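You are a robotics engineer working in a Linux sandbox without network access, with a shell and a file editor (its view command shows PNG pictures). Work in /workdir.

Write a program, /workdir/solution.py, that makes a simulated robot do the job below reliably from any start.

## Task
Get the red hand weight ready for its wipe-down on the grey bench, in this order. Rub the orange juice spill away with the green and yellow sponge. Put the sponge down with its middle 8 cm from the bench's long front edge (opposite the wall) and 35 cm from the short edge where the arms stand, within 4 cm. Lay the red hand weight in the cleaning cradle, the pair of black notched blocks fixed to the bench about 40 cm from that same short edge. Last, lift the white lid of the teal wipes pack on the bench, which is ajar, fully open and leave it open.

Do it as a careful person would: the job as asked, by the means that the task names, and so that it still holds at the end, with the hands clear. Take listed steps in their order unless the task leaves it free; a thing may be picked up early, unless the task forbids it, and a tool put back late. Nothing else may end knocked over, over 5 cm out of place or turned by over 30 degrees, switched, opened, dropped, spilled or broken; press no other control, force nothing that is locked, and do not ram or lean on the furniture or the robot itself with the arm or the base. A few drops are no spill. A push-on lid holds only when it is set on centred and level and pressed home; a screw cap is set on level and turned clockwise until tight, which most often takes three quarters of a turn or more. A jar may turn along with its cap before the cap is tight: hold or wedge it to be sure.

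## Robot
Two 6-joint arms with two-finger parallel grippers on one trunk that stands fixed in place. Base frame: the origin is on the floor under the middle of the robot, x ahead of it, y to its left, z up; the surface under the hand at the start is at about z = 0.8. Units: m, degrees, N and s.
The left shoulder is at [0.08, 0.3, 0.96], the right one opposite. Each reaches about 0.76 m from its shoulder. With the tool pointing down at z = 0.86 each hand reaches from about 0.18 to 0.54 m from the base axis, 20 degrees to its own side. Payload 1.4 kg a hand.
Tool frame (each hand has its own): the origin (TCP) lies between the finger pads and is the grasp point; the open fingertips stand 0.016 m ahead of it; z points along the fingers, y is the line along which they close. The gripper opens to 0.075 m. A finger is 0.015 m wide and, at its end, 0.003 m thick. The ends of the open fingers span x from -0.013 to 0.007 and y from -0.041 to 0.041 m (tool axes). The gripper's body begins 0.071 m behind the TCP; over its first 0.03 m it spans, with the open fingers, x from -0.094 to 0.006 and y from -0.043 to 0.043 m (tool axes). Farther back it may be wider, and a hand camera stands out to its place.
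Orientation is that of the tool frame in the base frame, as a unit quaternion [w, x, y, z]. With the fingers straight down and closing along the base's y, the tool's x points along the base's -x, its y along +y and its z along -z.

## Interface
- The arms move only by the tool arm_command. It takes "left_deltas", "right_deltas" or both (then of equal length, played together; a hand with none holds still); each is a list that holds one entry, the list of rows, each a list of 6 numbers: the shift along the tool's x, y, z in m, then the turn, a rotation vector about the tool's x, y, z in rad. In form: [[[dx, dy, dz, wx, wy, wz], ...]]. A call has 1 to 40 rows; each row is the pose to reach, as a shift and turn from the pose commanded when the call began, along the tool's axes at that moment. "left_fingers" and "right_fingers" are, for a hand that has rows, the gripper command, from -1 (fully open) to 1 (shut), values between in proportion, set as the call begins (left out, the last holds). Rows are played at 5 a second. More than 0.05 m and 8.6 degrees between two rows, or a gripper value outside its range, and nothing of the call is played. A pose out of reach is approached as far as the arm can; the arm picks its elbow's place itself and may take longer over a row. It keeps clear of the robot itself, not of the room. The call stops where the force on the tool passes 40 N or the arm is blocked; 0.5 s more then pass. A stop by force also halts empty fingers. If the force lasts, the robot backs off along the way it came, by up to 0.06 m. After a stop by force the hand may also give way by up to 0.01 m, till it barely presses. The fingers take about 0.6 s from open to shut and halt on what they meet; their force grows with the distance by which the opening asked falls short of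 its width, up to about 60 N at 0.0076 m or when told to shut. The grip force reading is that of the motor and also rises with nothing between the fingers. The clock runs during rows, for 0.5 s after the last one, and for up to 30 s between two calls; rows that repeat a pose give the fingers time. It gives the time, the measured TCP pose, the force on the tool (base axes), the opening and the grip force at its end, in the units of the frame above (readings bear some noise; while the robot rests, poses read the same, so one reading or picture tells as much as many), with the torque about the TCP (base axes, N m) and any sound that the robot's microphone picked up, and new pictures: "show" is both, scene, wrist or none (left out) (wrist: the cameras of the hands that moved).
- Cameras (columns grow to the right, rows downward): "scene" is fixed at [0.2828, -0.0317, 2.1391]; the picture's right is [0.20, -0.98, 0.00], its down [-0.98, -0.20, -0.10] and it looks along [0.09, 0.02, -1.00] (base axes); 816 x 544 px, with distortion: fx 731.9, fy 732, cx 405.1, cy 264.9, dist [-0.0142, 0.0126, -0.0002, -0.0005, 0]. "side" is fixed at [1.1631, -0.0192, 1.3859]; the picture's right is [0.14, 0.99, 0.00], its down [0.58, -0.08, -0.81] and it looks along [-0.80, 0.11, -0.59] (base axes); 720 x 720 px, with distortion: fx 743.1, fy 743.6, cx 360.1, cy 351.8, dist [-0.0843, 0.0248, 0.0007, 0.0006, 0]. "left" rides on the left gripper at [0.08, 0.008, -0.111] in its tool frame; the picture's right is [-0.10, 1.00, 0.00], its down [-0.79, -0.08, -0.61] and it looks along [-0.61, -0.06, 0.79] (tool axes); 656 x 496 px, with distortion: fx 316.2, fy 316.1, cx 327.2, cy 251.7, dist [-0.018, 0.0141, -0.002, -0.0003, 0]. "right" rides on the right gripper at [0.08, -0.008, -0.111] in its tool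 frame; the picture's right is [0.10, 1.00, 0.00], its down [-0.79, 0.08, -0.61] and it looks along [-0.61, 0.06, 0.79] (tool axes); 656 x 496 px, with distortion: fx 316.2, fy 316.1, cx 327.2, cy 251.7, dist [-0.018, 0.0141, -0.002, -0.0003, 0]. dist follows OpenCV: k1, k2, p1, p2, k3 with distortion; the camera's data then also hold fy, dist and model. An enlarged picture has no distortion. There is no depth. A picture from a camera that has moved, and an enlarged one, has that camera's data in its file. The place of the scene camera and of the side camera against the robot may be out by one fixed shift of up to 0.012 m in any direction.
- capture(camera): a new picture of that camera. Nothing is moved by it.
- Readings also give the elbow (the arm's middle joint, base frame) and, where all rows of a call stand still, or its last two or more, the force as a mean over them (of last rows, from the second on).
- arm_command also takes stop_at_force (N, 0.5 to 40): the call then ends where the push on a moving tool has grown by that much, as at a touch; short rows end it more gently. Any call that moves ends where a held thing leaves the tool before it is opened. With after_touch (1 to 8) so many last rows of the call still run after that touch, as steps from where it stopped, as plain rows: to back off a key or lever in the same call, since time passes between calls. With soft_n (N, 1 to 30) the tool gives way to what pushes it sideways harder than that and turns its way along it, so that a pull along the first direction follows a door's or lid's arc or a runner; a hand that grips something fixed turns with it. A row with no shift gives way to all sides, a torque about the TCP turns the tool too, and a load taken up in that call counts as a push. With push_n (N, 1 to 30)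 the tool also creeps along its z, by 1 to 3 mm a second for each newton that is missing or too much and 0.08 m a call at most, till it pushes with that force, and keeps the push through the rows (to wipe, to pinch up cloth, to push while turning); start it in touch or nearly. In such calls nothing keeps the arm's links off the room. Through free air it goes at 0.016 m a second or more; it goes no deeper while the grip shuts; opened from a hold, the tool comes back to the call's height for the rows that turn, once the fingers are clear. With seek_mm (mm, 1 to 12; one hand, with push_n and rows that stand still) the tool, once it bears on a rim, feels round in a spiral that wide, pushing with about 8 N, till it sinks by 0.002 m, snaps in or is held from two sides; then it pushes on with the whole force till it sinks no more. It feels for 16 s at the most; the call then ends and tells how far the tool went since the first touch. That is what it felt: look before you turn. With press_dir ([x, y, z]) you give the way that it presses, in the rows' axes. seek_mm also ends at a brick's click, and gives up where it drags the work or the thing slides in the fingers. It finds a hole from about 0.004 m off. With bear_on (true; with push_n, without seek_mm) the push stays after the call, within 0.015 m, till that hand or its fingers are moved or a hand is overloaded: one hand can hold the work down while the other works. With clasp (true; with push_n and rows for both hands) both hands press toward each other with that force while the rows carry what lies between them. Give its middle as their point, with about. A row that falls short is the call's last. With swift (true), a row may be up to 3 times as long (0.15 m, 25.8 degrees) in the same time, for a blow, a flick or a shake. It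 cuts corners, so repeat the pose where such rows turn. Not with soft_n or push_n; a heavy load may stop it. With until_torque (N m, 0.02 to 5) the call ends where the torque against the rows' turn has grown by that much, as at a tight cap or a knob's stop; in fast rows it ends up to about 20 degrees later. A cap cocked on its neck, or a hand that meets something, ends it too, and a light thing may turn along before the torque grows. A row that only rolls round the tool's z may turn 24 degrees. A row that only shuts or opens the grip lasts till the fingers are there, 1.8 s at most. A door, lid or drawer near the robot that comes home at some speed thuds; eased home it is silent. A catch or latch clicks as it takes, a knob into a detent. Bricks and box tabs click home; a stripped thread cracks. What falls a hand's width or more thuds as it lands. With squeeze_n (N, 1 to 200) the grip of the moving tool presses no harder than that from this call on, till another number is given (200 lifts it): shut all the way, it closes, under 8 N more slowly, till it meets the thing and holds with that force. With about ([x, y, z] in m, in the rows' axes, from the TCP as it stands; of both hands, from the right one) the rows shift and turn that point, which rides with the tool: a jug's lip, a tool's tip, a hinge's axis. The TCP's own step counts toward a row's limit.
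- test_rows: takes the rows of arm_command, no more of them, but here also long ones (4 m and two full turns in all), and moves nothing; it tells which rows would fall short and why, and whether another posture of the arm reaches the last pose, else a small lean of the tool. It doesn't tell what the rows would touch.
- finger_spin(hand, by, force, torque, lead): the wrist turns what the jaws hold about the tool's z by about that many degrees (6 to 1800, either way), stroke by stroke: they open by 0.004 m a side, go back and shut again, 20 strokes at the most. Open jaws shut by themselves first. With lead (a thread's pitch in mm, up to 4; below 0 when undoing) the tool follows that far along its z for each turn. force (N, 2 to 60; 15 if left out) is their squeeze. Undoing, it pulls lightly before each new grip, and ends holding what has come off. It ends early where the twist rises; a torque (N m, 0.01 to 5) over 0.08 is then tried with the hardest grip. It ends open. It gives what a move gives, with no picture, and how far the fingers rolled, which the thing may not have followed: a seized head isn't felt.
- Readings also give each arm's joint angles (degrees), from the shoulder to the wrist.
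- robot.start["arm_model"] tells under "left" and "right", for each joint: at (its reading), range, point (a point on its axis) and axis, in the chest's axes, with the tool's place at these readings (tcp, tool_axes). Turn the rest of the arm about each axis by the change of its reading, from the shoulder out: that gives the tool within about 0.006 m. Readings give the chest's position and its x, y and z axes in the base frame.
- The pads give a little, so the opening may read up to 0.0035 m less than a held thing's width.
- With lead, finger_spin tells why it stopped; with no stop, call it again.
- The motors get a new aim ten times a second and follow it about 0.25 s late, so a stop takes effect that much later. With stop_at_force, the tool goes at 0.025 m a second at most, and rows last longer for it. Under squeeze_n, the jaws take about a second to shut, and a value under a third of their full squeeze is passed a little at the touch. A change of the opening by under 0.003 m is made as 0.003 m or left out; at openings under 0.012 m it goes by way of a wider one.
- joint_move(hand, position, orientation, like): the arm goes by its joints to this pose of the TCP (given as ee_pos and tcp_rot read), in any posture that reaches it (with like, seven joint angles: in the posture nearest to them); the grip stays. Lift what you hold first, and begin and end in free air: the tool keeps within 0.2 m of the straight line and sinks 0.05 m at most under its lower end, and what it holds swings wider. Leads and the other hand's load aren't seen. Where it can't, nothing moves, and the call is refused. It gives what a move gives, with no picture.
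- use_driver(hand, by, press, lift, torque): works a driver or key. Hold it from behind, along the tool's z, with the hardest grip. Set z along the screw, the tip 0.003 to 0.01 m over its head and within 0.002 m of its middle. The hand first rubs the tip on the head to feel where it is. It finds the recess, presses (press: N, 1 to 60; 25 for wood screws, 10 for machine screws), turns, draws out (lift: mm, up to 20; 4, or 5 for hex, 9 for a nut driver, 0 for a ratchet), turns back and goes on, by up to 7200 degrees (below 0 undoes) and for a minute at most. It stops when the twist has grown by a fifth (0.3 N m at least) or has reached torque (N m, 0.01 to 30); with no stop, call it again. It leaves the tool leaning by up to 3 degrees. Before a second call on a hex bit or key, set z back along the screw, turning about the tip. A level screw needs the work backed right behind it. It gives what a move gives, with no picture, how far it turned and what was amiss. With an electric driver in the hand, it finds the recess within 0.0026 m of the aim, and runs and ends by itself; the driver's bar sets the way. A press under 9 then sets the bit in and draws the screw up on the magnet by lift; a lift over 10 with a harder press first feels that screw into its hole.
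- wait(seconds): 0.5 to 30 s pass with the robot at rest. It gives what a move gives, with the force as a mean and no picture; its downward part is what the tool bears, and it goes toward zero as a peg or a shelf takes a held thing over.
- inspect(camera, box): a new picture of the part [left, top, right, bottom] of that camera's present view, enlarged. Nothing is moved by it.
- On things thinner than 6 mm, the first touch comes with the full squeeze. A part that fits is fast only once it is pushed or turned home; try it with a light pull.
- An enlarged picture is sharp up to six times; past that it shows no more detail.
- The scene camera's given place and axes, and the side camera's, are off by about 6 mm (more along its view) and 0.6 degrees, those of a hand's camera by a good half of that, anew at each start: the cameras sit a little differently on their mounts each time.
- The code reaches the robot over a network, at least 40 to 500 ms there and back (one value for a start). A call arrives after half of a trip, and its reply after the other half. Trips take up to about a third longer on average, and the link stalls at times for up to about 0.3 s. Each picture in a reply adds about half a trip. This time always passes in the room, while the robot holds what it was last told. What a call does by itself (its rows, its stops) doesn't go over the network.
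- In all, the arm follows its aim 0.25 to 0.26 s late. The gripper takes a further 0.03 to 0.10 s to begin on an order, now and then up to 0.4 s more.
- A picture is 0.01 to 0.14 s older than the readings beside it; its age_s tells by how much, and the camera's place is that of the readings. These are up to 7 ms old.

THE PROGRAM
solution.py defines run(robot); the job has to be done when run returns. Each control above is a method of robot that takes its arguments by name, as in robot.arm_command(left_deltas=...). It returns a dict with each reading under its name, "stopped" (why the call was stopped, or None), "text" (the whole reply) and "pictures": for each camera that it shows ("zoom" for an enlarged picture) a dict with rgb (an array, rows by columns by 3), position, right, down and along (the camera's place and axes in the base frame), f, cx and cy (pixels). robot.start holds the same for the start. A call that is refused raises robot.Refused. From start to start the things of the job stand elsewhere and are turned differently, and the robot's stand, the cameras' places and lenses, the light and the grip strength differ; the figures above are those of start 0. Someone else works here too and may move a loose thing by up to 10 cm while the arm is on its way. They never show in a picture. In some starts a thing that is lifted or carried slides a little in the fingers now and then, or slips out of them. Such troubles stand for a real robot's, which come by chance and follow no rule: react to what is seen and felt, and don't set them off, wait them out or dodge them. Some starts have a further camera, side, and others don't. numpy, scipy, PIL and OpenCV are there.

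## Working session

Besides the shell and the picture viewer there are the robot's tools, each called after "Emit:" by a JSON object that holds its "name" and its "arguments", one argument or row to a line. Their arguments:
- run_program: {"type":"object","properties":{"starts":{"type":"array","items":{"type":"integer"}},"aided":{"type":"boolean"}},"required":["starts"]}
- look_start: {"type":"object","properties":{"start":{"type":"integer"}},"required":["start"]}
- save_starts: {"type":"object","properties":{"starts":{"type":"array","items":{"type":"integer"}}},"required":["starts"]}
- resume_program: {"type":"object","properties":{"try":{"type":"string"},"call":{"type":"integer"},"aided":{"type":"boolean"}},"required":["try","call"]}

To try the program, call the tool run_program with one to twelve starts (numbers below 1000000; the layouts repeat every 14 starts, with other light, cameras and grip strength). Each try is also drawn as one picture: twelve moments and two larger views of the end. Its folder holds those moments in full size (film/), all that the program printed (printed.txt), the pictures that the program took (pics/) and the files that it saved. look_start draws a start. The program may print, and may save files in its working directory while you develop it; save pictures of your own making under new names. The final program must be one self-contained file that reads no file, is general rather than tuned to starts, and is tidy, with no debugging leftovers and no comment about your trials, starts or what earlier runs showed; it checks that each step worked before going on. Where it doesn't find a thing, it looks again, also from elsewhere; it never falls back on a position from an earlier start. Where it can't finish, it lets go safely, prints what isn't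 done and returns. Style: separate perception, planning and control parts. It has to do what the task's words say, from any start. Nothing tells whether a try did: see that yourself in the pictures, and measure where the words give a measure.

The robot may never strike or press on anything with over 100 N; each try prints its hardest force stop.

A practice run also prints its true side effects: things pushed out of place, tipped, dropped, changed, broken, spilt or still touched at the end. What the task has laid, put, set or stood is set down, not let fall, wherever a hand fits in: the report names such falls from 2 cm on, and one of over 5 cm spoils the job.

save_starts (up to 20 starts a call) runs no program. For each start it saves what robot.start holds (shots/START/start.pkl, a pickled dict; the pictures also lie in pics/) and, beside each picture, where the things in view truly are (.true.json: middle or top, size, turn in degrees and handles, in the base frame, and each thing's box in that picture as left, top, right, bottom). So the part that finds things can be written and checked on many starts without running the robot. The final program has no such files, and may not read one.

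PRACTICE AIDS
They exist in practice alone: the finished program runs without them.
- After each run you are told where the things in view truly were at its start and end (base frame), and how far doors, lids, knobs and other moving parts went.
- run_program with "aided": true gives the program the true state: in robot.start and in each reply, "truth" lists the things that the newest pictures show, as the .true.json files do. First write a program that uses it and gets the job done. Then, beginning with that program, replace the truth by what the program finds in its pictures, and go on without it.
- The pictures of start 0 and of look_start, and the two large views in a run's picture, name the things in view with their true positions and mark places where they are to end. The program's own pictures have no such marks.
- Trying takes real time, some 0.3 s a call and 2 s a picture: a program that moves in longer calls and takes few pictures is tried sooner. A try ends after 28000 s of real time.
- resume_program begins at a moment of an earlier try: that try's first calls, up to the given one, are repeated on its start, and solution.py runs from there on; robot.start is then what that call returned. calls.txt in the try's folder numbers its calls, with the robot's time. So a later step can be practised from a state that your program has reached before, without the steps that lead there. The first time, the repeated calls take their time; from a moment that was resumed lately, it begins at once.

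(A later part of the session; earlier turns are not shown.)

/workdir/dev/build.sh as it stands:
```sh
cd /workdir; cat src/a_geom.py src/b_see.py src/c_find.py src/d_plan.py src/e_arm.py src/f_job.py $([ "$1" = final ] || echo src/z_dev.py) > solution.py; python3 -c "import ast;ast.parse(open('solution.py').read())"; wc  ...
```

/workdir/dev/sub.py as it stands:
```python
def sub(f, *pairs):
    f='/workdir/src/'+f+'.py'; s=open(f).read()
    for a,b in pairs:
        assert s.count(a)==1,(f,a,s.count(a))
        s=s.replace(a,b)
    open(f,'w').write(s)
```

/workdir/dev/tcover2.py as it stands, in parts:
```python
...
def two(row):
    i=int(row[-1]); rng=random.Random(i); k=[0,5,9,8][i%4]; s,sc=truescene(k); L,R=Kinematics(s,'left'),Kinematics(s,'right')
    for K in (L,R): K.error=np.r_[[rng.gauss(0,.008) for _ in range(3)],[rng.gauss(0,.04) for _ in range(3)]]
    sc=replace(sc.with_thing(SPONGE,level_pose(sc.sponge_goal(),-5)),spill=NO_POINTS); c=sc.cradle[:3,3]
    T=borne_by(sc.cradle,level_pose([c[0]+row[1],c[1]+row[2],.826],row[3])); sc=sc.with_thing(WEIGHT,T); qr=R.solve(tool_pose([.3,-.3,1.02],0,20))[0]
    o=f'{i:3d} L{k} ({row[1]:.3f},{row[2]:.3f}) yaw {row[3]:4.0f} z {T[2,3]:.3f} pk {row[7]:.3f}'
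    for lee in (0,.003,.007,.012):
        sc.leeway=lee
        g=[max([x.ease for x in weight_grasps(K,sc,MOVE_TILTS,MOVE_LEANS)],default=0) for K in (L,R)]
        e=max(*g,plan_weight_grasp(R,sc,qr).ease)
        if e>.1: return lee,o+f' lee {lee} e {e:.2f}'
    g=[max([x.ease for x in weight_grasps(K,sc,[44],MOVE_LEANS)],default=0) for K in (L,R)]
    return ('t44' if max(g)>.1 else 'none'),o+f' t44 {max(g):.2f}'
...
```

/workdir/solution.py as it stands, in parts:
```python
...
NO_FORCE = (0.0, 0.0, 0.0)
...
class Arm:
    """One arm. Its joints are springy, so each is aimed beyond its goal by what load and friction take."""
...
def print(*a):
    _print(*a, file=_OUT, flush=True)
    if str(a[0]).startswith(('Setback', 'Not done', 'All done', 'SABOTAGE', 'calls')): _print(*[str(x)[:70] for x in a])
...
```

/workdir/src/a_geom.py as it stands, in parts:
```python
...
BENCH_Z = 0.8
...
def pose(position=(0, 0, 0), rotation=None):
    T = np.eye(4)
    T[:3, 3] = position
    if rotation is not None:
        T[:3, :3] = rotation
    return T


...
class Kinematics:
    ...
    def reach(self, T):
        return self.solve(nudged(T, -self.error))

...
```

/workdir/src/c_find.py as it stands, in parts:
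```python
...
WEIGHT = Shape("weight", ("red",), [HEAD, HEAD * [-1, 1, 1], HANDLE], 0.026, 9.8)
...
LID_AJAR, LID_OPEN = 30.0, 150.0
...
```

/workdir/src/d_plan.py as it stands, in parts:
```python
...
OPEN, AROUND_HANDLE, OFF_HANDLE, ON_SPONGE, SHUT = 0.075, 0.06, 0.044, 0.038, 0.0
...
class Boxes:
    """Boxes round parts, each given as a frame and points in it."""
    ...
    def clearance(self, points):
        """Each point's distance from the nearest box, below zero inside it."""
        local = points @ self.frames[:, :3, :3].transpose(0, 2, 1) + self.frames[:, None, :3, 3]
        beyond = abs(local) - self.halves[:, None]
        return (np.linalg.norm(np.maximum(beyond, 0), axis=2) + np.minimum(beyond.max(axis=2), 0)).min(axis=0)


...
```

```bash
cd /workdir/dev; cp ../bak/src_040/d_plan.py ../src/d_plan.py; cat > e2.py <<'EOF'
from sub import sub
sub('d_plan',
('''    """Where things are. things maps each loose shape that lies on the bench to its pose."""
''','''    """Where things are. things maps each loose shape that lies on the bench to its pose.

    leeway is how far the hand may brush past things, or fall short, to take one that can't be taken otherwise."""
'''),
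("    lid: float = LID_AJAR\n","    lid: float = LID_AJAR\n    leeway: float = 0.0\n"),
('''    """Boxes round parts, each given as a frame and points in it."""

    def __init__(self, parts):
''','''    """Boxes round parts, each given as a frame and points in it."""

    def __init__(self, parts, leeway=0.0):
        self.leeway = leeway
'''),
("def room_of(scene, without=None):","def room_of(scene, without=None, leeway=0.0):"),
("    return Boxes(parts)\n","    return Boxes(parts, leeway)\n"),
("        ease = min(ease, arm.reach(T)[1] / 0.025)\n","        ease = min(ease, (arm.reach(T)[1] + room.leeway / 2) / 0.025)\n"),
("        gaps = np.minimum(room.clearance(placed), placed[:, 2] - BENCH_Z + np.maximum(0.006 - 0.1 * behind, 0))\n",
 "        height = placed[:, 2] - BENCH_Z + np.maximum(0.006 - 0.1 * behind, 0)\n        gaps = np.minimum(room.clearance(placed) + room.leeway, height)\n"),
('''    """With much lean the fingers open less, or the lower one would meet the bench."""
    room, T = room_of(scene, WEIGHT), scene.things[WEIGHT]
''','''    """The fingers open less in a tight place, and with much lean, where the lower one would meet the bench."""
    room, T = room_of(scene, WEIGHT, scene.leeway), scene.things[WEIGHT]
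'''),
("abs(lean) < 28 else OFF_HANDLE","abs(lean) < 28 and not scene.leeway else OFF_HANDLE"),
)
EOF
python3 e2.py; sed -i 's/for lee in (0,.003,.007,.012):/for lee in (0,.004,.008,.012,.016):/' tcover2.py; time python3 tcover2.py; cat ../src/x_sab.py
```

```text
Counter({0.008: 33, 0.004: 17, 0.012: 8, 't44': 4, 0.016: 2, 'none': 1})
229 L5 (-0.038,-0.020) yaw  178 z 0.826 pk 0.070 t44 0.17
251 L8 (-0.000,0.174) yaw  161 z 0.826 pk 0.115 t44 0.00
305 L5 (-0.018,0.214) yaw  175 z 0.826 pk 0.112 t44 0.40
353 L5 (-0.015,0.260) yaw    3 z 0.826 pk 0.139 t44 0.34
405 L5 (-0.007,0.082) yaw  123 z 0.826 pk 0.117 t44 0.30


import random
SAB = dict(sponge=1, weight=1, askew=1, lid=1)
_send2 = Arm.send
def send2(self, targets, opening=None):
    if 'rng' not in SAB: SAB['rng'] = random.Random(int(self.link.robot.start['pictures']['scene']['rgb'].sum()))
    rng = SAB['rng']
    if self.held and len(targets) > 18 and SAB[self.held.name] and (self.held is SPONGE or self.side == 'right'):
        SAB[self.held.name] = 0
        k = int(len(targets) * rng.uniform(0.25, 0.85))
        print('SABOTAGE drop', self.held.name, k, len(targets), targets[k][:3, 3].round(2))
        _send2(self, targets[:k]) or _send2(self, targets[k:k + 3], 0.07)
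        self.aim, self.force = self.read_pose, NO_FORCE
        return 'dropped'
    return _send2(self, targets, opening)
Arm.send = send2
_bring = Job.bring_weight
def bring(self, arm, make_plan):
    if arm.side == 'right' and not SAB['weight'] and SAB['askew']:
        SAB['askew'] = 0; rng = SAB['rng']
        plan = self.approach(arm, WEIGHT, make_plan(), make_plan)
        self.grasp(arm, WEIGHT, plan)
        step = np.array([-rng.uniform(0, 0.02), rng.choice([-1, 1]) * rng.uniform(0.015, 0.045), 0.005, 0, 0, rng.uniform(-0.35, 0.35)])
        print('SABOTAGE askew', step.round(3))
        self.set_down(arm, nudged(plan.poses[1], step), 1)
        raise Setback('askew')
    return _bring(self, arm, make_plan)
Job.bring_weight = bring
_follow = Arm.follow
def follow(self, poses, pace=0.012):
    if len(poses) == 18 and SAB['lid']:
        SAB['lid'] = 0; k = SAB['rng'].randint(5, 16)
        print('SABOTAGE lid', 18 + k * 132 / 18)
        _follow(self, poses[:k], pace); _follow(self, [shifted(self.pose, [-0.03, 0, 0.01]), shifted(self.pose, [-0.04, 0, 0.06])])
        raise Setback('lid')
    return _follow(self, poses, pace)
Arm.follow = follow
real	0m42.837s
user	1m15.097s
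sys	0m0.555s
```

```bash
cd /workdir; sh dev/build.sh
```

```text
1707 solution.py
```

Emit:
{"name": "resume_program", "arguments": {
  "try": "040_start317",
  "call": 19
}}

```text
start 317: the program ran to its end; ended at 288 s after 87 calls; force stops 0; side effects: none; picture: runs/043_start317/film.png
truly, at the start (base frame, m): sponge middle [0.386, 0.164, 0.816]; hand weight middle [0.42, 0.05, 0.826], turned 90.0 degrees; right cleaning cradle top [0.68, -0.16, 0.804], turned 90.0 degrees; bench wipes pack lid middle [0.437, -0.145, 0.873], turned to 30.0 degrees (shut 0.0, open 150.0); paper cup middle [0.36, -0.43, 0.856], turned 90.0 degrees; dial middle [0.48, -0.43, 0.848], turned to 0.0 degrees (shut 0.0, open 355.0); wet wipe middle [0.43, -0.145, 0.834], its own corners [[0.448, -0.065, 0.833], [0.412, -0.065, 0.834], [0.412, -0.225, 0.834], [0.448, -0.225, 0.833]], 39% lying open; wipes pack middle [0.43, -0.145, 0.823], turned 180.0 degrees; kitchen timer middle [0.48, -0.43, 0.817], turned -180.0 degrees; kitchen scale tare button middle [0.745, -0.314, 0.819], slid to -0.0 (shut 0.0, open 0.002); right bench drawer middle [0.577, 0.07, 0.66], slid to 0.0 (shut 0.0, open 0.36); kitchen scale middle [0.8, -0.4, 0.809], turned 180.0 degrees
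truly, at the end (base frame, m): sponge middle [0.64, 0.165, 0.816]; hand weight middle [0.683, -0.158, 0.833], turned -1.0 degrees; right cleaning cradle top [0.68, -0.16, 0.804], turned 90.0 degrees; bench wipes pack lid middle [0.504, -0.145, 0.865], turned to 150.0 degrees (shut 0.0, open 150.0); paper cup middle [0.36, -0.43, 0.856], turned 90.0 degrees; wet wipe middle [0.432, -0.145, 0.834], its own corners [[0.449, -0.065, 0.833], [0.413, -0.065, 0.834], [0.414, -0.225, 0.834], [0.45, -0.225, 0.833]], 39% lying open; dial middle [0.48, -0.43, 0.848], turned to 0.0 degrees (shut 0.0, open 355.0); wipes pack middle [0.432, -0.145, 0.823], turned -180.0 degrees; kitchen timer middle [0.48, -0.43, 0.817], turned -180.0 degrees
truly, parts that move: bench wipes pack lid turns from 0 (shut) to 150 (open) degrees: 30 at the start, 30 to 150 on the way, 150 at the end; dial turns from 0 (shut) to 355 (open) degrees: 0 at the start, 0 to 0 on the way, 0 at the end; kitchen scale tare button slides from 0 (shut) to 2 (open) mm: -0 at the start, -0 to -0 on the way, -0 at the end; right bench drawer slides from 0 (shut) to 360 (open) mm: 0 at the start, 0 to 0 on the way, 0 at the end
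Setback: the weight is hard to reach
All done.
calls 83 real 558
```

```bash
cd /workdir; cat > src/x_sab2.py <<'EOF'


import random
SAB = dict(left=3)
_send2 = Arm.send
def send2(self, targets, opening=None):
    if 'rng' not in SAB: SAB['rng'] = random.Random(int(self.link.robot.start['pictures']['scene']['rgb'].sum()))
    rng = SAB['rng']
    if self.held is WEIGHT and len(targets) > 18 and SAB['left'] and rng.random() < 0.8:
        SAB['left'] -= 1
        k = int(len(targets) * rng.uniform(0.35, 0.85))
        print('SABOTAGE drop', k, len(targets), targets[k][:3, 3].round(2))
        _send2(self, targets[:k]) or _send2(self, targets[k:k + 3], 0.07)
        self.aim, self.force = self.read_pose, NO_FORCE
        return 'dropped'
    return _send2(self, targets, opening)
Arm.send = send2
EOF
sh dev/build.sh; cat src/x_sab2.py >> solution.py
```

```text
1707 solution.py
```

Emit:
{"name": "run_program", "arguments": {
  "starts": [9,10,11,23,24,25,5,8,51,52],
  "aided": true
}}

```text
start 9: the program ran to its end; ended at 619 s after 296 calls; force stops 0; side effects: none; picture: runs/044_start9/film.png
truly, at the start (base frame, m): sponge middle [0.386, 0.164, 0.816]; cleaning bench top top [0.98, -0.14, 0.8], turned 90.0 degrees; hand weight middle [0.42, 0.05, 0.826], turned 90.0 degrees; right cleaning cradle top [0.68, -0.16, 0.804], turned 90.0 degrees; bench wipes pack lid middle [0.437, -0.145, 0.873], turned to 30.0 degrees (shut 0.0, open 150.0); paper cup middle [0.36, -0.43, 0.856], turned 90.0 degrees; dial middle [0.48, -0.43, 0.848], turned to 0.0 degrees (shut 0.0, open 355.0); wet wipe middle [0.43, -0.145, 0.834], its own corners [[0.448, -0.065, 0.833], [0.412, -0.065, 0.834], [0.412, -0.225, 0.834], [0.448, -0.225, 0.833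]], 39% lying open; wipes pack middle [0.43, -0.145, 0.823], turned 180.0 degrees; kitchen timer middle [0.48, -0.43, 0.817], turned -180.0 degrees; kitchen scale tare button middle [0.745, -0.314, 0.819], slid to -0.0 (shut 0.0, open 0.002); right bench drawer middle [0.577, 0.07, 0.66], slid to 0.0 (shut 0.0, open 0.36); kitchen scale middle [0.8, -0.4, 0.809], turned 180.0 degrees
truly, at the end (base frame, m): sponge middle [0.636, 0.152, 0.816]; cleaning bench top top [0.98, -0.14, 0.8], turned 90.0 degrees; hand weight middle [0.686, -0.155, 0.833], turned -179.0 degrees; right cleaning cradle top [0.68, -0.16, 0.804], turned 90.0 degrees; bench wipes pack lid middle [0.389, -0.154, 0.855], turned to -0.0 degrees (shut 0.0, open 150.0); paper cup middle [0.36, -0.43, 0.856], turned 90.0 degrees; wipes pack middle [0.39, -0.154, 0.823], turned 176.0 degrees; dial middle [0.48, -0.43, 0.848], turned to 0.0 degrees (shut 0.0, open 355.0); kitchen timer middle [0.48, -0.43, 0.817], turned -180.0 degrees
truly, parts that move: bench wipes pack lid turns from 0 (shut) to 150 (open) degrees: 30 at the start, -0 to 30 on the way, -0 at the end; dial turns from 0 (shut) to 355 (open) degrees: 0 at the start, 0 to 0 on the way, 0 at the end; kitchen scale tare button slides from 0 (shut) to 2 (open) mm: -0 at the start, -0 to -0 on the way, -0 at the end; right bench drawer slides from 0 (shut) to 360 (open) mm: 0 at the start, 0 to 0 on the way, 0 at the end; middle bench drawer slides from 0 (shut) to 360 (open) mm: 0 at the start, 0 to 0 on the way, 0 at the end
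SABOTAGE drop 21 40 [ 0.54 -0.08  0.99]
Setback: dropped
SABOTAGE drop 24 31 [ 0.72 -0.14  0.93]
Setback: dropped
SABOTAGE drop 16 28 [ 0.55 -0.07  0.93]
Setback: dropped
Setback: stopped in row 17 (right hand): the arm was blocked; the commanded pos
Setback: stopped in row 19 (right hand): the arm was blocked (forearm on someth
Not done: open the lid
calls 296 real 1318

start 10: the program ran to its end; ended at 280 s after 119 calls; force stops 0; side effects: none; picture: runs/044_start10/film.png
truly, at the start (base frame, m): sponge middle [0.68, 0.262, 0.816]; hand weight middle [0.476, 0.274, 0.826], turned 13.0 degrees; right cleaning cradle top [0.73, -0.06, 0.804], turned 90.0 degrees; bench wipes pack lid middle [0.487, -0.045, 0.873], turned to 30.0 degrees (shut 0.0, open 150.0); paper cup middle [0.41, -0.33, 0.856], turned 90.0 degrees; dial middle [0.53, -0.33, 0.848], turned to 0.0 degrees (shut 0.0, open 355.0); kitchen timer middle [0.53, -0.33, 0.817], turned -180.0 degrees; wet wipe middle [0.48, -0.045, 0.834], its own corners [[0.498, 0.035, 0.833], [0.462, 0.035, 0.834], [0.462, -0.125, 0.834], [0.498, -0.125, 0.833]], 39% lying open; wipes pack middle [0.48, -0.045, 0.823], turned 180.0 degrees; right bench drawer middle [0.627, 0.17, 0.66], slid to 0.0 (shut 0.0, open 0.36)
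truly, at the end (base frame, m): sponge middle [0.688, 0.261, 0.816]; hand weight middle [0.722, -0.053, 0.834], turned -3.0 degrees; right cleaning cradle top [0.73, -0.06, 0.804], turned 90.0 degrees; bench wipes pack lid middle [0.558, -0.063, 0.865], turned to 150.0 degrees (shut 0.0, open 150.0); paper cup middle [0.41, -0.33, 0.856], turned 90.0 degrees; dial middle [0.53, -0.33, 0.848], turned to 0.0 degrees (shut 0.0, open 355.0); kitchen timer middle [0.53, -0.33, 0.817], turned -180.0 degrees; wet wipe middle [0.486, -0.06, 0.834], its own corners [[0.508, 0.019, 0.833], [0.472, 0.021, 0.834], [0.464, -0.139, 0.834], [0.5, -0.141, 0.833]], 40% lying open; wipes pack middle [0.486, -0.06, 0.823], turned 177.0 degrees
truly, parts that move: bench wipes pack lid turns from 0 (shut) to 150 (open) degrees: 30 at the start, 29.7 to 150 on the way, 150 at the end; dial turns from 0 (shut) to 355 (open) degrees: 0 at the start, 0 to 0 on the way, 0 at the end; right bench drawer slides from 0 (shut) to 360 (open) mm: 0 at the start, 0 to 0 on the way, 0 at the end; kitchen scale tare button slides from 0 (shut) to 2 (open) mm: -0 at the start, -0 to -0 on the way, -0 at the end; middle bench drawer slides from 0 (shut) to 360 (open) mm: 0 at the start, 0 to 0 on the way, 0 at the end
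Setback: the weight has been moved
SABOTAGE drop 11 23 [0.43 0.13 0.92]
Setback: dropped
All done.
calls 119 real 934

start 11: the program ran to its end; ended at 345 s after 151 calls; force stops 0; side effects: none; picture: runs/044_start11/film.png
truly, at the start (base frame, m): sponge middle [0.52, 0.125, 0.816]; hand weight middle [0.442, 0.274, 0.826], turned -168.0 degrees; right cleaning cradle top [0.73, -0.06, 0.804], turned 90.0 degrees; bench wipes pack lid middle [0.487, -0.045, 0.873], turned to 30.0 degrees (shut 0.0, open 150.0); paper cup middle [0.41, -0.33, 0.856], turned 90.0 degrees; dial middle [0.53, -0.33, 0.848], turned to 0.0 degrees (shut 0.0, open 355.0); kitchen timer middle [0.53, -0.33, 0.817], turned -180.0 degrees; wet wipe middle [0.48, -0.045, 0.834], its own corners [[0.498, 0.035, 0.833], [0.462, 0.035, 0.834], [0.462, -0.125, 0.834], [0.498, -0.125, 0.833]], 39% lying open; wipes pack middle [0.48, -0.045, 0.823], turned 180.0 degrees; right bench drawer middle [0.627, 0.17, 0.66], slid to 0.0 (shut 0.0, open 0.36)
truly, at the end (base frame, m): sponge middle [0.674, 0.271, 0.816]; cleaning bench top top [1.03, -0.04, 0.8], turned 90.0 degrees; hand weight middle [0.73, -0.068, 0.832], turned 180.0 degrees; right cleaning cradle top [0.73, -0.06, 0.804], turned 90.0 degrees; bench wipes pack lid middle [0.556, -0.046, 0.865], turned to 150.0 degrees (shut 0.0, open 150.0); paper cup middle [0.41, -0.33, 0.856], turned 90.0 degrees; dial middle [0.53, -0.33, 0.848], turned to 0.0 degrees (shut 0.0, open 355.0); kitchen timer middle [0.53, -0.33, 0.817], turned -180.0 degrees; wet wipe middle [0.484, -0.048, 0.834], its own corners [[0.5, 0.032, 0.833], [0.464, 0.032, 0.834], [0.468, -0.128, 0.834], [0.504, -0.127, 0.833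]], 40% lying open; wipes pack middle [0.484, -0.048, 0.823], turned -179.0 degrees
truly, parts that move: bench wipes pack lid turns from 0 (shut) to 150 (open) degrees: 30 at the start, 29.9 to 150 on the way, 150 at the end; dial turns from 0 (shut) to 355 (open) degrees: 0 at the start, 0 to 0 on the way, 0 at the end; right bench drawer slides from 0 (shut) to 360 (open) mm: 0 at the start, 0 to 0 on the way, 0 at the end; kitchen scale tare button slides from 0 (shut) to 2 (open) mm: -0 at the start, -0 to -0 on the way, -0 at the end
SABOTAGE drop 33 40 [ 0.77 -0.05  0.97]
Setback: dropped
SABOTAGE drop 27 40 [0.45 0.19 1.01]
Setback: dropped
SABOTAGE drop 18 40 [0.64 0.12 0.98]
Setback: dropped
All done.
calls 151 real 1011

start 23: the program ran to its end; ended at 607 s after 329 calls; force stops 0; side effects: none; picture: runs/044_start23/film.png
truly, at the start (base frame, m): sponge middle [0.386, 0.164, 0.816]; hand weight middle [0.42, 0.05, 0.826], turned 90.0 degrees; right cleaning cradle top [0.68, -0.16, 0.804], turned 90.0 degrees; bench wipes pack lid middle [0.437, -0.145, 0.873], turned to 30.0 degrees (shut 0.0, open 150.0); paper cup middle [0.36, -0.43, 0.856], turned 90.0 degrees; dial middle [0.48, -0.43, 0.848], turned to 0.0 degrees (shut 0.0, open 355.0); kitchen timer middle [0.48, -0.43, 0.817], turned -180.0 degrees; wet wipe middle [0.43, -0.145, 0.834], its own corners [[0.448, -0.065, 0.833], [0.412, -0.065, 0.834], [0.412, -0.225, 0.834], [0.448, -0.225, 0.833]], 39% lying open; wipes pack middle [0.43, -0.145, 0.823], turned 180.0 degrees; kitchen scale tare button middle [0.745, -0.314, 0.819], slid to -0.0 (shut 0.0, open 0.002); right bench drawer middle [0.577, 0.07, 0.66], slid to 0.0 (shut 0.0, open 0.36);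 kitchen scale middle [0.8, -0.4, 0.809], turned 180.0 degrees
truly, at the end (base frame, m): sponge middle [0.638, 0.161, 0.816]; hand weight middle [0.685, -0.158, 0.833], turned -1.0 degrees; right cleaning cradle top [0.68, -0.16, 0.804], turned 90.0 degrees; bench wipes pack lid middle [0.409, -0.156, 0.855], turned to -0.0 degrees (shut 0.0, open 150.0); paper cup middle [0.36, -0.43, 0.856], turned 90.0 degrees; wipes pack middle [0.41, -0.156, 0.823], turned 179.0 degrees; dial middle [0.48, -0.43, 0.848], turned to 0.0 degrees (shut 0.0, open 355.0); kitchen timer middle [0.48, -0.43, 0.817], turned -180.0 degrees
truly, parts that move: bench wipes pack lid turns from 0 (shut) to 150 (open) degrees: 30 at the start, -0 to 30 on the way, -0 at the end; dial turns from 0 (shut) to 355 (open) degrees: 0 at the start, 0 to 0 on the way, 0 at the end; kitchen scale tare button slides from 0 (shut) to 2 (open) mm: -0 at the start, -0 to -0 on the way, -0 at the end; right bench drawer slides from 0 (shut) to 360 (open) mm: 0 at the start, 0 to 0 on the way, 0 at the end; middle bench drawer slides from 0 (shut) to 360 (open) mm: 0 at the start, 0 to 0 on the way, 0 at the end
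SABOTAGE drop 21 40 [ 0.54 -0.08  0.99]
Setback: dropped
Setback: the weight is hard to reach
SABOTAGE drop 17 31 [ 0.69 -0.13  0.98]
Setback: dropped
SABOTAGE drop 16 25 [ 0.71 -0.15  0.94]
Setback: dropped
Setback: the weight has left the fingers
Setback: the weight has been moved
Not done: open the lid
calls 329 real 1506

start 24: the program ran to its end; ended at 305 s after 123 calls; force stops 0; side effects: none; picture: runs/044_start24/film.png
truly, at the start (base frame, m): sponge middle [0.68, 0.262, 0.816]; hand weight middle [0.476, 0.274, 0.826], turned 13.0 degrees; right cleaning cradle top [0.73, -0.06, 0.804], turned 90.0 degrees; bench wipes pack lid middle [0.487, -0.045, 0.873], turned to 30.0 degrees (shut 0.0, open 150.0); paper cup middle [0.41, -0.33, 0.856], turned 90.0 degrees; dial middle [0.53, -0.33, 0.848], turned to 0.0 degrees (shut 0.0, open 355.0); kitchen timer middle [0.53, -0.33, 0.817], turned -180.0 degrees; wet wipe middle [0.48, -0.045, 0.834], its own corners [[0.498, 0.035, 0.833], [0.462, 0.035, 0.834], [0.462, -0.125, 0.834], [0.498, -0.125, 0.833]], 39% lying open; wipes pack middle [0.48, -0.045, 0.823], turned 180.0 degrees; right bench drawer middle [0.627, 0.17, 0.66], slid to 0.0 (shut 0.0, open 0.36)
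truly, at the end (base frame, m): sponge middle [0.689, 0.261, 0.816]; hand weight middle [0.731, -0.053, 0.833], turned -3.0 degrees; right cleaning cradle top [0.73, -0.06, 0.804], turned 90.0 degrees; bench wipes pack lid middle [0.554, -0.045, 0.865], turned to 150.0 degrees (shut 0.0, open 150.0); paper cup middle [0.41, -0.33, 0.856], turned 90.0 degrees; dial middle [0.53, -0.33, 0.848], turned to 0.0 degrees (shut 0.0, open 355.0); kitchen timer middle [0.53, -0.33, 0.817], turned -180.0 degrees; wet wipe middle [0.482, -0.045, 0.834], its own corners [[0.5, 0.035, 0.833], [0.464, 0.035, 0.834], [0.464, -0.125, 0.834], [0.5, -0.125, 0.833]], 39% lying open; wipes pack middle [0.482, -0.045, 0.823], turned 180.0 degrees
truly, parts that move: bench wipes pack lid turns from 0 (shut) to 150 (open) degrees: 30 at the start, 30 to 150 on the way, 150 at the end; dial turns from 0 (shut) to 355 (open) degrees: 0 at the start, 0 to 0 on the way, 0 at the end; right bench drawer slides from 0 (shut) to 360 (open) mm: 0 at the start, 0 to 0 on the way, 0 at the end; middle bench drawer slides from 0 (shut) to 360 (open) mm: 0 at the start, 0 to 0 on the way, 0 at the end; kitchen scale tare button slides from 0 (shut) to 2 (open) mm: -0 at the start, -0 to -0 on the way, -0 at the end
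SABOTAGE drop 17 24 [0.41 0.14 0.88]
Setback: dropped
SABOTAGE drop 31 40 [ 0.75 -0.03  1.01]
Setback: dropped
SABOTAGE drop 25 40 [0.45 0.22 1.04]
Setback: dropped
Setback: stopped in row 1 (right hand): the arm was blocked; the commanded pose
All done.
calls 123 real 876

start 25: the program ran to its end; ended at 318 s after 151 calls; force stops 0; side effects: none; picture: runs/044_start25/film.png
truly, at the start (base frame, m): sponge middle [0.52, 0.125, 0.816]; hand weight middle [0.442, 0.274, 0.826], turned -168.0 degrees; right cleaning cradle top [0.73, -0.06, 0.804], turned 90.0 degrees; bench wipes pack lid middle [0.487, -0.045, 0.873], turned to 30.0 degrees (shut 0.0, open 150.0); paper cup middle [0.41, -0.33, 0.856], turned 90.0 degrees; dial middle [0.53, -0.33, 0.848], turned to 0.0 degrees (shut 0.0, open 355.0); kitchen timer middle [0.53, -0.33, 0.817], turned -180.0 degrees; wet wipe middle [0.48, -0.045, 0.834], its own corners [[0.498, 0.035, 0.833], [0.462, 0.035, 0.834], [0.462, -0.125, 0.834], [0.498, -0.125, 0.833]], 39% lying open; wipes pack middle [0.48, -0.045, 0.823], turned 180.0 degrees; right bench drawer middle [0.627, 0.17, 0.66], slid to 0.0 (shut 0.0, open 0.36)
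truly, at the end (base frame, m): sponge middle [0.677, 0.267, 0.816]; cleaning bench top top [1.03, -0.04, 0.8], turned 90.0 degrees; hand weight middle [0.727, -0.066, 0.833], turned 180.0 degrees; right cleaning cradle top [0.73, -0.06, 0.804], turned 90.0 degrees; bench wipes pack lid middle [0.569, -0.044, 0.865], turned to 150.0 degrees (shut 0.0, open 150.0); paper cup middle [0.41, -0.33, 0.856], turned 90.0 degrees; dial middle [0.53, -0.33, 0.848], turned to 0.0 degrees (shut 0.0, open 355.0); kitchen timer middle [0.53, -0.33, 0.817], turned -180.0 degrees; wet wipe middle [0.496, -0.045, 0.834], its own corners [[0.514, 0.036, 0.833], [0.478, 0.035, 0.834], [0.479, -0.125, 0.834], [0.515, -0.124, 0.833]], 40% lying open; wipes pack middle [0.497, -0.044, 0.823], turned -180.0 degrees
truly, parts that move: bench wipes pack lid turns from 0 (shut) to 150 (open) degrees: 30 at the start, 25.1 to 150 on the way, 150 at the end; dial turns from 0 (shut) to 355 (open) degrees: 0 at the start, 0 to 0 on the way, 0 at the end; right bench drawer slides from 0 (shut) to 360 (open) mm: 0 at the start, 0 to 0 on the way, 0 at the end; kitchen scale tare button slides from 0 (shut) to 2 (open) mm: -0 at the start, -0 to -0 on the way, -0 at the end
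Setback: the sponge is hard to reach
SABOTAGE drop 14 40 [0.52 0.23 1.03]
Setback: dropped
SABOTAGE drop 13 27 [0.44 0.18 0.96]
Setback: dropped
SABOTAGE drop 14 40 [0.56 0.2  1.03]
Setback: dropped
All done.
calls 151 real 938

start 5: the program ran to its end; ended at 329 s after 169 calls; force stops 3, the hardest at 40 N; side effects: none; picture: runs/044_start5/film.png
truly, at the start (base frame, m): sponge middle [0.603, 0.294, 0.816]; hand weight middle [0.416, 0.213, 0.826], turned -108.0 degrees; right cleaning cradle top [0.73, -0.06, 0.804], turned 90.0 degrees; bench wipes pack lid middle [0.487, -0.045, 0.873], turned to 30.0 degrees (shut 0.0, open 150.0); paper cup middle [0.41, -0.33, 0.856], turned 90.0 degrees; dial middle [0.53, -0.33, 0.848], turned to 0.0 degrees (shut 0.0, open 355.0); kitchen timer middle [0.53, -0.33, 0.817], turned -180.0 degrees; wet wipe middle [0.48, -0.045, 0.834], its own corners [[0.498, 0.035, 0.833], [0.462, 0.035, 0.834], [0.462, -0.125, 0.834], [0.498, -0.125, 0.833]], 39% lying open; wipes pack middle [0.48, -0.045, 0.823], turned 180.0 degrees; right bench drawer middle [0.627, 0.17, 0.66], slid to 0.0 (shut 0.0, open 0.36)
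truly, at the end (base frame, m): sponge middle [0.685, 0.256, 0.816]; hand weight middle [0.723, 0.002, 0.826], turned -179.0 degrees; right cleaning cradle top [0.73, -0.06, 0.804], turned 90.0 degrees; bench wipes pack lid middle [0.487, -0.045, 0.873], turned to 30.0 degrees (shut 0.0, open 150.0); paper cup middle [0.41, -0.33, 0.856], turned 90.0 degrees; dial middle [0.53, -0.33, 0.848], turned to 0.0 degrees (shut 0.0, open 355.0); kitchen timer middle [0.53, -0.33, 0.817], turned -180.0 degrees; wet wipe middle [0.48, -0.045, 0.834], its own corners [[0.498, 0.035, 0.833], [0.462, 0.035, 0.834], [0.462, -0.125, 0.834], [0.498, -0.125, 0.833]], 39% lying open; wipes pack middle [0.48, -0.045, 0.823], turned 180.0 degrees
truly, parts that move: bench wipes pack lid turns from 0 (shut) to 150 (open) degrees: 30 at the start, 30 to 30 on the way, 30 at the end; dial turns from 0 (shut) to 355 (open) degrees: 0 at the start, 0 to 0 on the way, 0 at the end; right bench drawer slides from 0 (shut) to 360 (open) mm: 0 at the start, 0 to 0 on the way, 0 at the end; middle bench drawer slides from 0 (shut) to 360 (open) mm: 0 at the start, 0 to 0 on the way, 0 at the end; kitchen scale tare button slides from 0 (shut) to 2 (open) mm: -0 at the start, -0 to -0 on the way, -0 at the end
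SABOTAGE drop 32 38 [0.41 0.13 0.86]
Setback: dropped
SABOTAGE drop 30 40 [ 0.76 -0.04  1.01]
Setback: dropped
Setback: the weight is hard to reach
Setback: the weight is hard to reach
Setback: the weight is hard to reach
Setback: stopped in row 3 (right hand): the force on the tool passed its limit 
SABOTAGE drop 21 26 [ 0.75 -0.03  0.88]
Setback: dropped
Setback: the weight is hard to reach
Setback: the weight is hard to reach
Setback: the weight is hard to reach
Setback: the weight is hard to reach
Not done: lay the weight in the cradle; open the lid
calls 169 real 896

start 8: the program ran to its end; ended at 380 s after 170 calls; force stops 1, the hardest at 40 N; side effects: none; picture: runs/044_start8/film.png
truly, at the start (base frame, m): sponge middle [0.567, 0.156, 0.816]; hand weight middle [0.384, 0.102, 0.826], turned 23.0 degrees; right cleaning cradle top [0.73, -0.16, 0.804], turned 90.0 degrees; bench wipes pack lid middle [0.487, -0.145, 0.873], turned to 30.0 degrees (shut 0.0, open 150.0); paper cup middle [0.41, -0.43, 0.856], turned 90.0 degrees; wet wipe middle [0.48, -0.145, 0.834], its own corners [[0.498, -0.065, 0.833], [0.462, -0.065, 0.834], [0.462, -0.225, 0.834], [0.498, -0.225, 0.833]], 39% lying open; wipes pack middle [0.48, -0.145, 0.823], turned 180.0 degrees; dial middle [0.53, -0.43, 0.848], turned to 0.0 degrees (shut 0.0, open 355.0); kitchen timer middle [0.53, -0.43, 0.817], turned -180.0 degrees; right bench drawer middle [0.627, 0.07, 0.66], slid to 0.0 (shut 0.0, open 0.36); kitchen scale tare button middle [0.795, -0.314, 0.819], slid to -0.0 (shut 0.0, open 0.002)
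truly, at the end (base frame, m): sponge middle [0.682, 0.158, 0.816]; hand weight middle [0.73, -0.164, 0.832], turned 180.0 degrees; right cleaning cradle top [0.73, -0.16, 0.804], turned 90.0 degrees; bench wipes pack lid middle [0.577, -0.166, 0.865], turned to 150.0 degrees (shut 0.0, open 150.0); paper cup middle [0.41, -0.43, 0.856], turned 90.0 degrees; dial middle [0.53, -0.43, 0.848], turned to 0.0 degrees (shut 0.0, open 355.0); wet wipe middle [0.505, -0.156, 0.834], its own corners [[0.535, -0.08, 0.833], [0.499, -0.075, 0.834], [0.476, -0.233, 0.834], [0.512, -0.238, 0.833]], 40% lying open; wipes pack middle [0.505, -0.156, 0.823], turned 172.0 degrees; kitchen timer middle [0.53, -0.43, 0.817], turned -180.0 degrees
truly, parts that move: bench wipes pack lid turns from 0 (shut) to 150 (open) degrees: 30 at the start, 29.6 to 150 on the way, 150 at the end; dial turns from 0 (shut) to 355 (open) degrees: 0 at the start, 0 to 0 on the way, 0 at the end; right bench drawer slides from 0 (shut) to 360 (open) mm: 0 at the start, 0 to 0 on the way, 0 at the end; kitchen scale tare button slides from 0 (shut) to 2 (open) mm: -0 at the start, -0 to -0 on the way, -0 at the end
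SABOTAGE drop 33 40 [ 0.77 -0.15  0.95]
Setback: dropped
SABOTAGE drop 31 40 [0.39 0.06 0.93]
Setback: dropped
SABOTAGE drop 22 40 [ 0.67 -0.02  0.98]
Setback: dropped
Setback: the weight is hard to reach
Setback: the weight is hard to reach
Setback: stopped in row 6 (right hand): the arm was blocked (hand on something 
Setback: stopped in row 4 (right hand): the force on the tool passed its limit 
All done.
calls 170 real 932

start 51: the program ran to its end; ended at 289 s after 134 calls; force stops 0; side effects: none; picture: runs/044_start51/film.png
truly, at the start (base frame, m): sponge middle [0.386, 0.164, 0.816]; hand weight middle [0.42, 0.05, 0.826], turned 90.0 degrees; right cleaning cradle top [0.68, -0.16, 0.804], turned 90.0 degrees; bench wipes pack lid middle [0.437, -0.145, 0.873], turned to 30.0 degrees (shut 0.0, open 150.0); paper cup middle [0.36, -0.43, 0.856], turned 90.0 degrees; dial middle [0.48, -0.43, 0.848], turned to 0.0 degrees (shut 0.0, open 355.0); wet wipe middle [0.43, -0.145, 0.834], its own corners [[0.448, -0.065, 0.833], [0.412, -0.065, 0.834], [0.412, -0.225, 0.834], [0.448, -0.225, 0.833]], 39% lying open; kitchen timer middle [0.48, -0.43, 0.817], turned -180.0 degrees; wipes pack middle [0.43, -0.145, 0.823], turned 180.0 degrees; kitchen scale tare button middle [0.745, -0.314, 0.819], slid to -0.0 (shut 0.0, open 0.002); right bench drawer middle [0.577, 0.07, 0.66], slid to 0.0 (shut 0.0, open 0.36); kitchen scale middle [0.8, -0.4, 0.809], turned 180.0 degrees
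truly, at the end (base frame, m): sponge middle [0.634, 0.156, 0.816]; hand weight middle [0.686, -0.16, 0.833], turned 0.0 degrees; right cleaning cradle top [0.68, -0.16, 0.804], turned 90.0 degrees; bench wipes pack lid middle [0.503, -0.145, 0.865], turned to 150.0 degrees (shut 0.0, open 150.0); paper cup middle [0.36, -0.43, 0.856], turned 90.0 degrees; wet wipe middle [0.43, -0.145, 0.834], its own corners [[0.448, -0.065, 0.833], [0.412, -0.065, 0.834], [0.413, -0.225, 0.834], [0.449, -0.225, 0.833]], 39% lying open; dial middle [0.48, -0.43, 0.848], turned to 0.0 degrees (shut 0.0, open 355.0); wipes pack middle [0.43, -0.145, 0.823], turned -180.0 degrees; kitchen timer middle [0.48, -0.43, 0.817], turned -180.0 degrees
truly, parts that move: bench wipes pack lid turns from 0 (shut) to 150 (open) degrees: 30 at the start, 30 to 150 on the way, 150 at the end; dial turns from 0 (shut) to 355 (open) degrees: 0 at the start, 0 to 0 on the way, 0 at the end; kitchen scale tare button slides from 0 (shut) to 2 (open) mm: -0 at the start, -0 to -0 on the way, -0 at the end; right bench drawer slides from 0 (shut) to 360 (open) mm: 0 at the start, 0 to 0 on the way, 0 at the end
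SABOTAGE drop 27 40 [ 0.59 -0.2   0.91]
Setback: dropped
SABOTAGE drop 11 28 [ 0.64 -0.16  0.92]
Setback: dropped
SABOTAGE drop 15 40 [ 0.64 -0.16  0.95]
Setback: dropped
All done.
calls 134 real 797

start 52: the program ran to its end; ended at 385 s after 145 calls; force stops 0; side effects: none; picture: runs/044_start52/film.png
truly, at the start (base frame, m): sponge middle [0.68, 0.262, 0.816]; cleaning bench top top [1.03, -0.04, 0.8], turned 90.0 degrees; hand weight middle [0.476, 0.274, 0.826], turned 13.0 degrees; right cleaning cradle top [0.73, -0.06, 0.804], turned 90.0 degrees; bench wipes pack lid middle [0.487, -0.045, 0.873], turned to 30.0 degrees (shut 0.0, open 150.0); paper cup middle [0.41, -0.33, 0.856], turned 90.0 degrees; dial middle [0.53, -0.33, 0.848], turned to 0.0 degrees (shut 0.0, open 355.0); kitchen timer middle [0.53, -0.33, 0.817], turned -180.0 degrees; wet wipe middle [0.48, -0.045, 0.834], its own corners [[0.498, 0.035, 0.833], [0.462, 0.035, 0.834], [0.462, -0.125, 0.834], [0.498, -0.125, 0.833]], 39% lying open; wipes pack middle [0.48, -0.045, 0.823], turned 180.0 degrees; right bench drawer middle [0.627, 0.17, 0.66], slid to 0.0 (shut 0.0, open 0.36)
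truly, at the end (base frame, m): sponge middle [0.684, 0.264, 0.816]; cleaning bench top top [1.03, -0.04, 0.8], turned 90.0 degrees; hand weight middle [0.716, 0.059, 0.831], turned -161.0 degrees; right cleaning cradle top [0.73, -0.06, 0.804], turned 90.0 degrees; bench wipes pack lid middle [0.487, -0.045, 0.873], turned to 30.0 degrees (shut 0.0, open 150.0); paper cup middle [0.41, -0.33, 0.856], turned 90.0 degrees; dial middle [0.53, -0.33, 0.848], turned to 0.0 degrees (shut 0.0, open 355.0); kitchen timer middle [0.53, -0.33, 0.817], turned -180.0 degrees; wet wipe middle [0.48, -0.045, 0.834], its own corners [[0.498, 0.035, 0.833], [0.462, 0.035, 0.834], [0.462, -0.125, 0.834], [0.498, -0.125, 0.833]], 39% lying open; wipes pack middle [0.48, -0.045, 0.823], turned 180.0 degrees
truly, parts that move: bench wipes pack lid turns from 0 (shut) to 150 (open) degrees: 30 at the start, 30 to 30 on the way, 30 at the end; dial turns from 0 (shut) to 355 (open) degrees: 0 at the start, 0 to 0 on the way, 0 at the end; right bench drawer slides from 0 (shut) to 360 (open) mm: 0 at the start, 0 to 0 on the way, 0 at the end; kitchen scale tare button slides from 0 (shut) to 2 (open) mm: -0 at the start, -0 to -0 on the way, -0 at the end; middle bench drawer slides from 0 (shut) to 360 (open) mm: 0 at the start, 0 to 0 on the way, 0 at the end
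SABOTAGE drop 12 23 [0.42 0.17 0.9 ]
Setback: dropped
SABOTAGE drop 26 40 [ 0.74 -0.03  0.92]
Setback: dropped
Setback: the weight is hard to reach
Setback: the weight is hard to reach
SABOTAGE drop 10 24 [0.74 0.03 1.01]
Setback: dropped
Setback: the weight is hard to reach
Setback: the weight is hard to reach
Setback: the weight is hard to reach
Setback: the weight is hard to reach
Setback: the weight is hard to reach
Setback: the weight is hard to reach
Setback: the weight is hard to reach
Setback: the weight is hard to reach
Not done: lay the weight in the cradle; open the lid
calls 145 real 1068
```

```bash
cd /workdir; for s in 9 23 5 52; do echo "== $s"; grep -E "survey|SABOT|Setback|approach|STOP|measure_lid" runs/044_start$s/trace.txt | sed -e 's/cradle T.*//' -e 's/sponge T([^)]*) //' | uniq -f2 | cut -c1-170 | head -26; done
```

```text
== 9
   [3] survey weight T([0.41, 0.06, 0.826] yaw -0) pack T([0.421, -0.139, 0.8] yaw 90) 
   [10] approach Plan(0.46 t8 l12) q [38. 56. 57. 55. -7. 41.] tilt 14
SABOTAGE drop 21 40 [ 0.54 -0.08  0.99]
Setback: dropped
   [20] survey weight T([0.516, -0.08, 0.826] yaw 87) pack T([0.383, -0.148, 0.8] yaw 88) 
   [28] approach Plan(0.38 t0.0 l0.0) q [-38.  26. 110.  46. -40. -94.] tilt 40
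   STOP 36 stopped in row 2 (left hand): the held thing left the tool; the commanded pose is now the measured one
   [49] survey weight T([0.516, -0.08, 0.826] yaw 87) pack T([0.383, -0.148, 0.8] yaw 88) 
   [58] approach Plan(0.73 t35 l0) q [ 18.  52.  67.  47. -34. -62.] tilt 35
SABOTAGE drop 24 31 [ 0.72 -0.14  0.93]
Setback: dropped
SABOTAGE drop 16 28 [ 0.55 -0.07  0.93]
Setback: dropped
   [72] survey weight T([0.687, -0.147, 0.836] yaw 89) pack T([0.383, -0.149, 0.8] yaw 88) 
   [82] approach Plan(0.67 t30 l-36) q [ 11.  59.  63.  15. -23. -79.] tilt 46
   [96] survey weight T([0.683, -0.149, 0.834] yaw 91) pack T([0.383, -0.148, 0.8] yaw 88) 
   NOTE 102 right hand out of reach, approached as far as the arm can row 3 (row 3: the arm would meet the robot's body; short by 0.007 m and 0.0 degrees)
   NOTE 103 right hand out of reach, approached as far as the arm can row 1 (row 1: the arm would meet the robot's body; short by 0.01 m and 0.0 degrees)
   NOTE 104 right hand out of reach, approached as far as the arm can row 1 (row 1: the arm would meet the robot's body; short by 0.012 m and 0.0 degrees)
   NOTE 105 right hand out of reach, approached as far as the arm can row 1 (row 1: the arm would meet the robot's body; short by 0.007 m and 1.0 degrees)
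   NOTE 106 right hand out of reach, approached as far as the arm can row 1 (row 1: the arm would meet the robot's body; short by 0.008 m and 1.0 degrees)
   NOTE 108 right hand out of reach, approached as far as the arm can row 1 (row 1: the arm would meet the robot's body; short by 0.009 m and 1.0 degrees)
   NOTE 111 right hand out of reach, approached as far as the arm can row 7 (row 7: the arm can't take that pose from this posture; short by 0.03 m and 2.0 degrees)
   [112] survey weight T([0.683, -0.148, 0.834] yaw 91) pack T([0.382, -0.148, 0.8] yaw 88) 
   [114] measure_lid 131.0
   NOTE 119 right hand out of reach, approached as far as the arm can row 3 (row 3: the arm would meet the robot's body; short by 0.004 m and 0.0 degrees)
== 23
   [3] survey weight T([0.417, 0.055, 0.826] yaw 180) pack T([0.426, -0.141, 0.8] yaw 90) 
   [10] approach Plan(0.55 t8 l12) q [38. 55. 60. 53. -7. 41.] tilt 14
SABOTAGE drop 21 40 [ 0.54 -0.08  0.99]
Setback: dropped
   [21] survey weight T([0.515, -0.088, 0.826] yaw 75) pack T([0.406, -0.152, 0.8] yaw 89) 
   [28] approach Plan(0.38 t0.0 l0.0) q [-38.  27. 109.  47. -40. -95.] tilt 40
   [48] survey weight T([0.515, -0.088, 0.826] yaw 75) pack T([0.406, -0.153, 0.8] yaw 89) 
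Setback: the weight is hard to reach
   [50] survey weight T([0.515, -0.088, 0.826] yaw 75) pack T([0.406, -0.153, 0.8] yaw 89) 
   [61] approach Plan(0.58 t30 l6) q [ 18.  55.  61.  53. -30. -50.] tilt 31
SABOTAGE drop 17 31 [ 0.69 -0.13  0.98]
   STOP 65 stopped in row 16 (right hand): the held thing left the tool; the commanded pose is now the measured one
Setback: dropped
   [70] survey weight T([0.589, -0.109, 0.826] yaw 99) pack T([0.405, -0.153, 0.8] yaw 89) 
   [79] approach Plan(0.46 t35 l-18) q [ 13.  57.  59.  44. -35. -84.] tilt 39
SABOTAGE drop 16 25 [ 0.71 -0.15  0.94]
Setback: dropped
Setback: the weight has left the fingers
   [91] survey weight T([0.675, -0.154, 0.832] yaw 92) pack T([0.405, -0.153, 0.8] yaw 89) 
Setback: the weight has been moved
   [97] survey weight T([0.677, -0.211, 0.827] yaw 91) pack T([0.405, -0.153, 0.8] yaw 89) 
   [108] approach Plan(0.19 t20 l36) q [10. 65. 46. 42. 24. 99.] tilt 41
   [119] survey weight T([0.684, -0.157, 0.836] yaw 89) pack T([0.405, -0.153, 0.8] yaw 89) 
   [139] survey weight T([0.684, -0.157, 0.836] yaw 88) pack T([0.405, -0.152, 0.8] yaw 89) 
   [141] measure_lid 30.0
   [156] survey weight T([0.684, -0.157, 0.836] yaw 88) pack T([0.405, -0.153, 0.8] yaw 89) 
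== 5
   [3] survey weight T([0.414, 0.217, 0.826] yaw 162) pack T([0.478, -0.045, 0.8] yaw 89) 
   [10] approach Plan(0.92 t26 l0) q [-13.  20. 120.  16.   2.   6.] tilt 26
SABOTAGE drop 32 38 [0.41 0.13 0.86]
Setback: dropped
   [20] survey weight T([0.399, 0.155, 0.826] yaw 67) pack T([0.478, -0.045, 0.8] yaw 89) 
   [28] approach Plan(0.45 t0.0 l0.0) q [ 8. 56. 58. 53. 34. 75.] tilt 40
   [48] survey weight T([0.399, 0.155, 0.826] yaw 67) pack T([0.478, -0.045, 0.8] yaw 90) 
   [56] approach Plan(0.67 t35 l12) q [ 48.  54.  65.  27. -21. -10.] tilt 37
SABOTAGE drop 30 40 [ 0.76 -0.04  1.01]
   STOP 60 stopped in row 28 (right hand): the held thing left the tool; the commanded pose is now the measured one
Setback: dropped
   [65] survey weight T([0.721, 0.046, 0.826] yaw 93) pack T([0.478, -0.045, 0.8] yaw 90) 
Setback: the weight is hard to reach
   [67] survey weight T([0.721, 0.046, 0.826] yaw 93) pack T([0.478, -0.045, 0.8] yaw 90) 
Setback: the weight is hard to reach
   [69] survey weight T([0.721, 0.046, 0.826] yaw 93) pack T([0.478, -0.045, 0.8] yaw 90) 
Setback: the weight is hard to reach
   [71] survey weight T([0.721, 0.046, 0.826] yaw 93) pack T([0.478, -0.045, 0.8] yaw 89) 
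   [82] approach Plan(0.16 t35 l-54) q [ 28.  83.  29.   5. -14. -76.] tilt 61
   STOP 83 stopped in row 3 (right hand): the force on the tool passed its limit at 40 N (the readings are from after the stop); the commanded pose is now the me
Setback: stopped in row 3 (right hand): the force on the tool passed its limit at 40 N (the readings are from after the stop); the commanded pose is now the measured one
   [85] survey weight T([0.721, 0.046, 0.826] yaw 93) pack T([0.478, -0.045, 0.8] yaw 89) 
   [96] approach Plan(0.16 t35 l-54) q [ 28.  83.  30.   4. -14. -76.] tilt 61
   STOP 103 stopped in row 1 (right hand): the force on the tool passed its limit at 40 N (the readings are from after the stop); the commanded pose is now the me
SABOTAGE drop 21 26 [ 0.75 -0.03  0.88]
Setback: dropped
== 52
   [3] survey weight T([0.465, 0.265, 0.826] yaw 103) pack T([0.471, -0.061, 0.8] yaw 91) 
   [10] approach Plan(0.96 t26 l0) q [-0. 34. 96. 43. 24. 75.] tilt 26
SABOTAGE drop 12 23 [0.42 0.17 0.9 ]
Setback: dropped
   [23] survey weight T([0.402, 0.181, 0.826] yaw 94) pack T([0.471, -0.061, 0.8] yaw 91) 
   [30] approach Plan(0.56 t0.0 l0.0 turn) q [-12.  45.  83.   9. -15. -17.] tilt 45
   [37] survey weight T([0.402, 0.181, 0.826] yaw 94) pack T([0.471, -0.061, 0.8] yaw 91) 
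   [44] approach Plan(0.50 t0.0 l0.0) q [ 5. 60. 56. 27. 34. 51.] tilt 51
   STOP 51 stopped in row 2 (left hand): the held thing left the tool; the commanded pose is now the measured one
   [64] survey weight T([0.402, 0.181, 0.826] yaw 94) pack T([0.471, -0.061, 0.8] yaw 91) 
   [76] approach Plan(0.63 t35 l-18) q [ 57.  54.  67.  15.  -7. -41.] tilt 39
SABOTAGE drop 26 40 [ 0.74 -0.03  0.92]
Setback: dropped
   [89] survey weight T([0.704, 0.015, 0.826] yaw 108) pack T([0.471, -0.061, 0.8] yaw 91) 
Setback: the weight is hard to reach
   [91] survey weight T([0.704, 0.015, 0.826] yaw 108) pack T([0.471, -0.061, 0.8] yaw 91) 
Setback: the weight is hard to reach
   [93] survey weight T([0.704, 0.015, 0.826] yaw 108) pack T([0.471, -0.061, 0.8] yaw 91) 
   [104] approach Plan(0.06 t35 l-54) q [ 24.  76.  37.   9. -29. -86.] tilt 61
SABOTAGE drop 10 24 [0.74 0.03 1.01]
   STOP 112 stopped in row 10 (right hand): the arm was blocked; the commanded pose is now the measured one
Setback: dropped
   [118] survey weight T([0.71, 0.049, 0.829] yaw 107) pack T([0.471, -0.061, 0.8] yaw 91) 
Setback: the weight is hard to reach
   [120] survey weight T([0.71, 0.049, 0.829] yaw 107) pack T([0.471, -0.061, 0.8] yaw 91) 
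Setback: the weight is hard to reach
```

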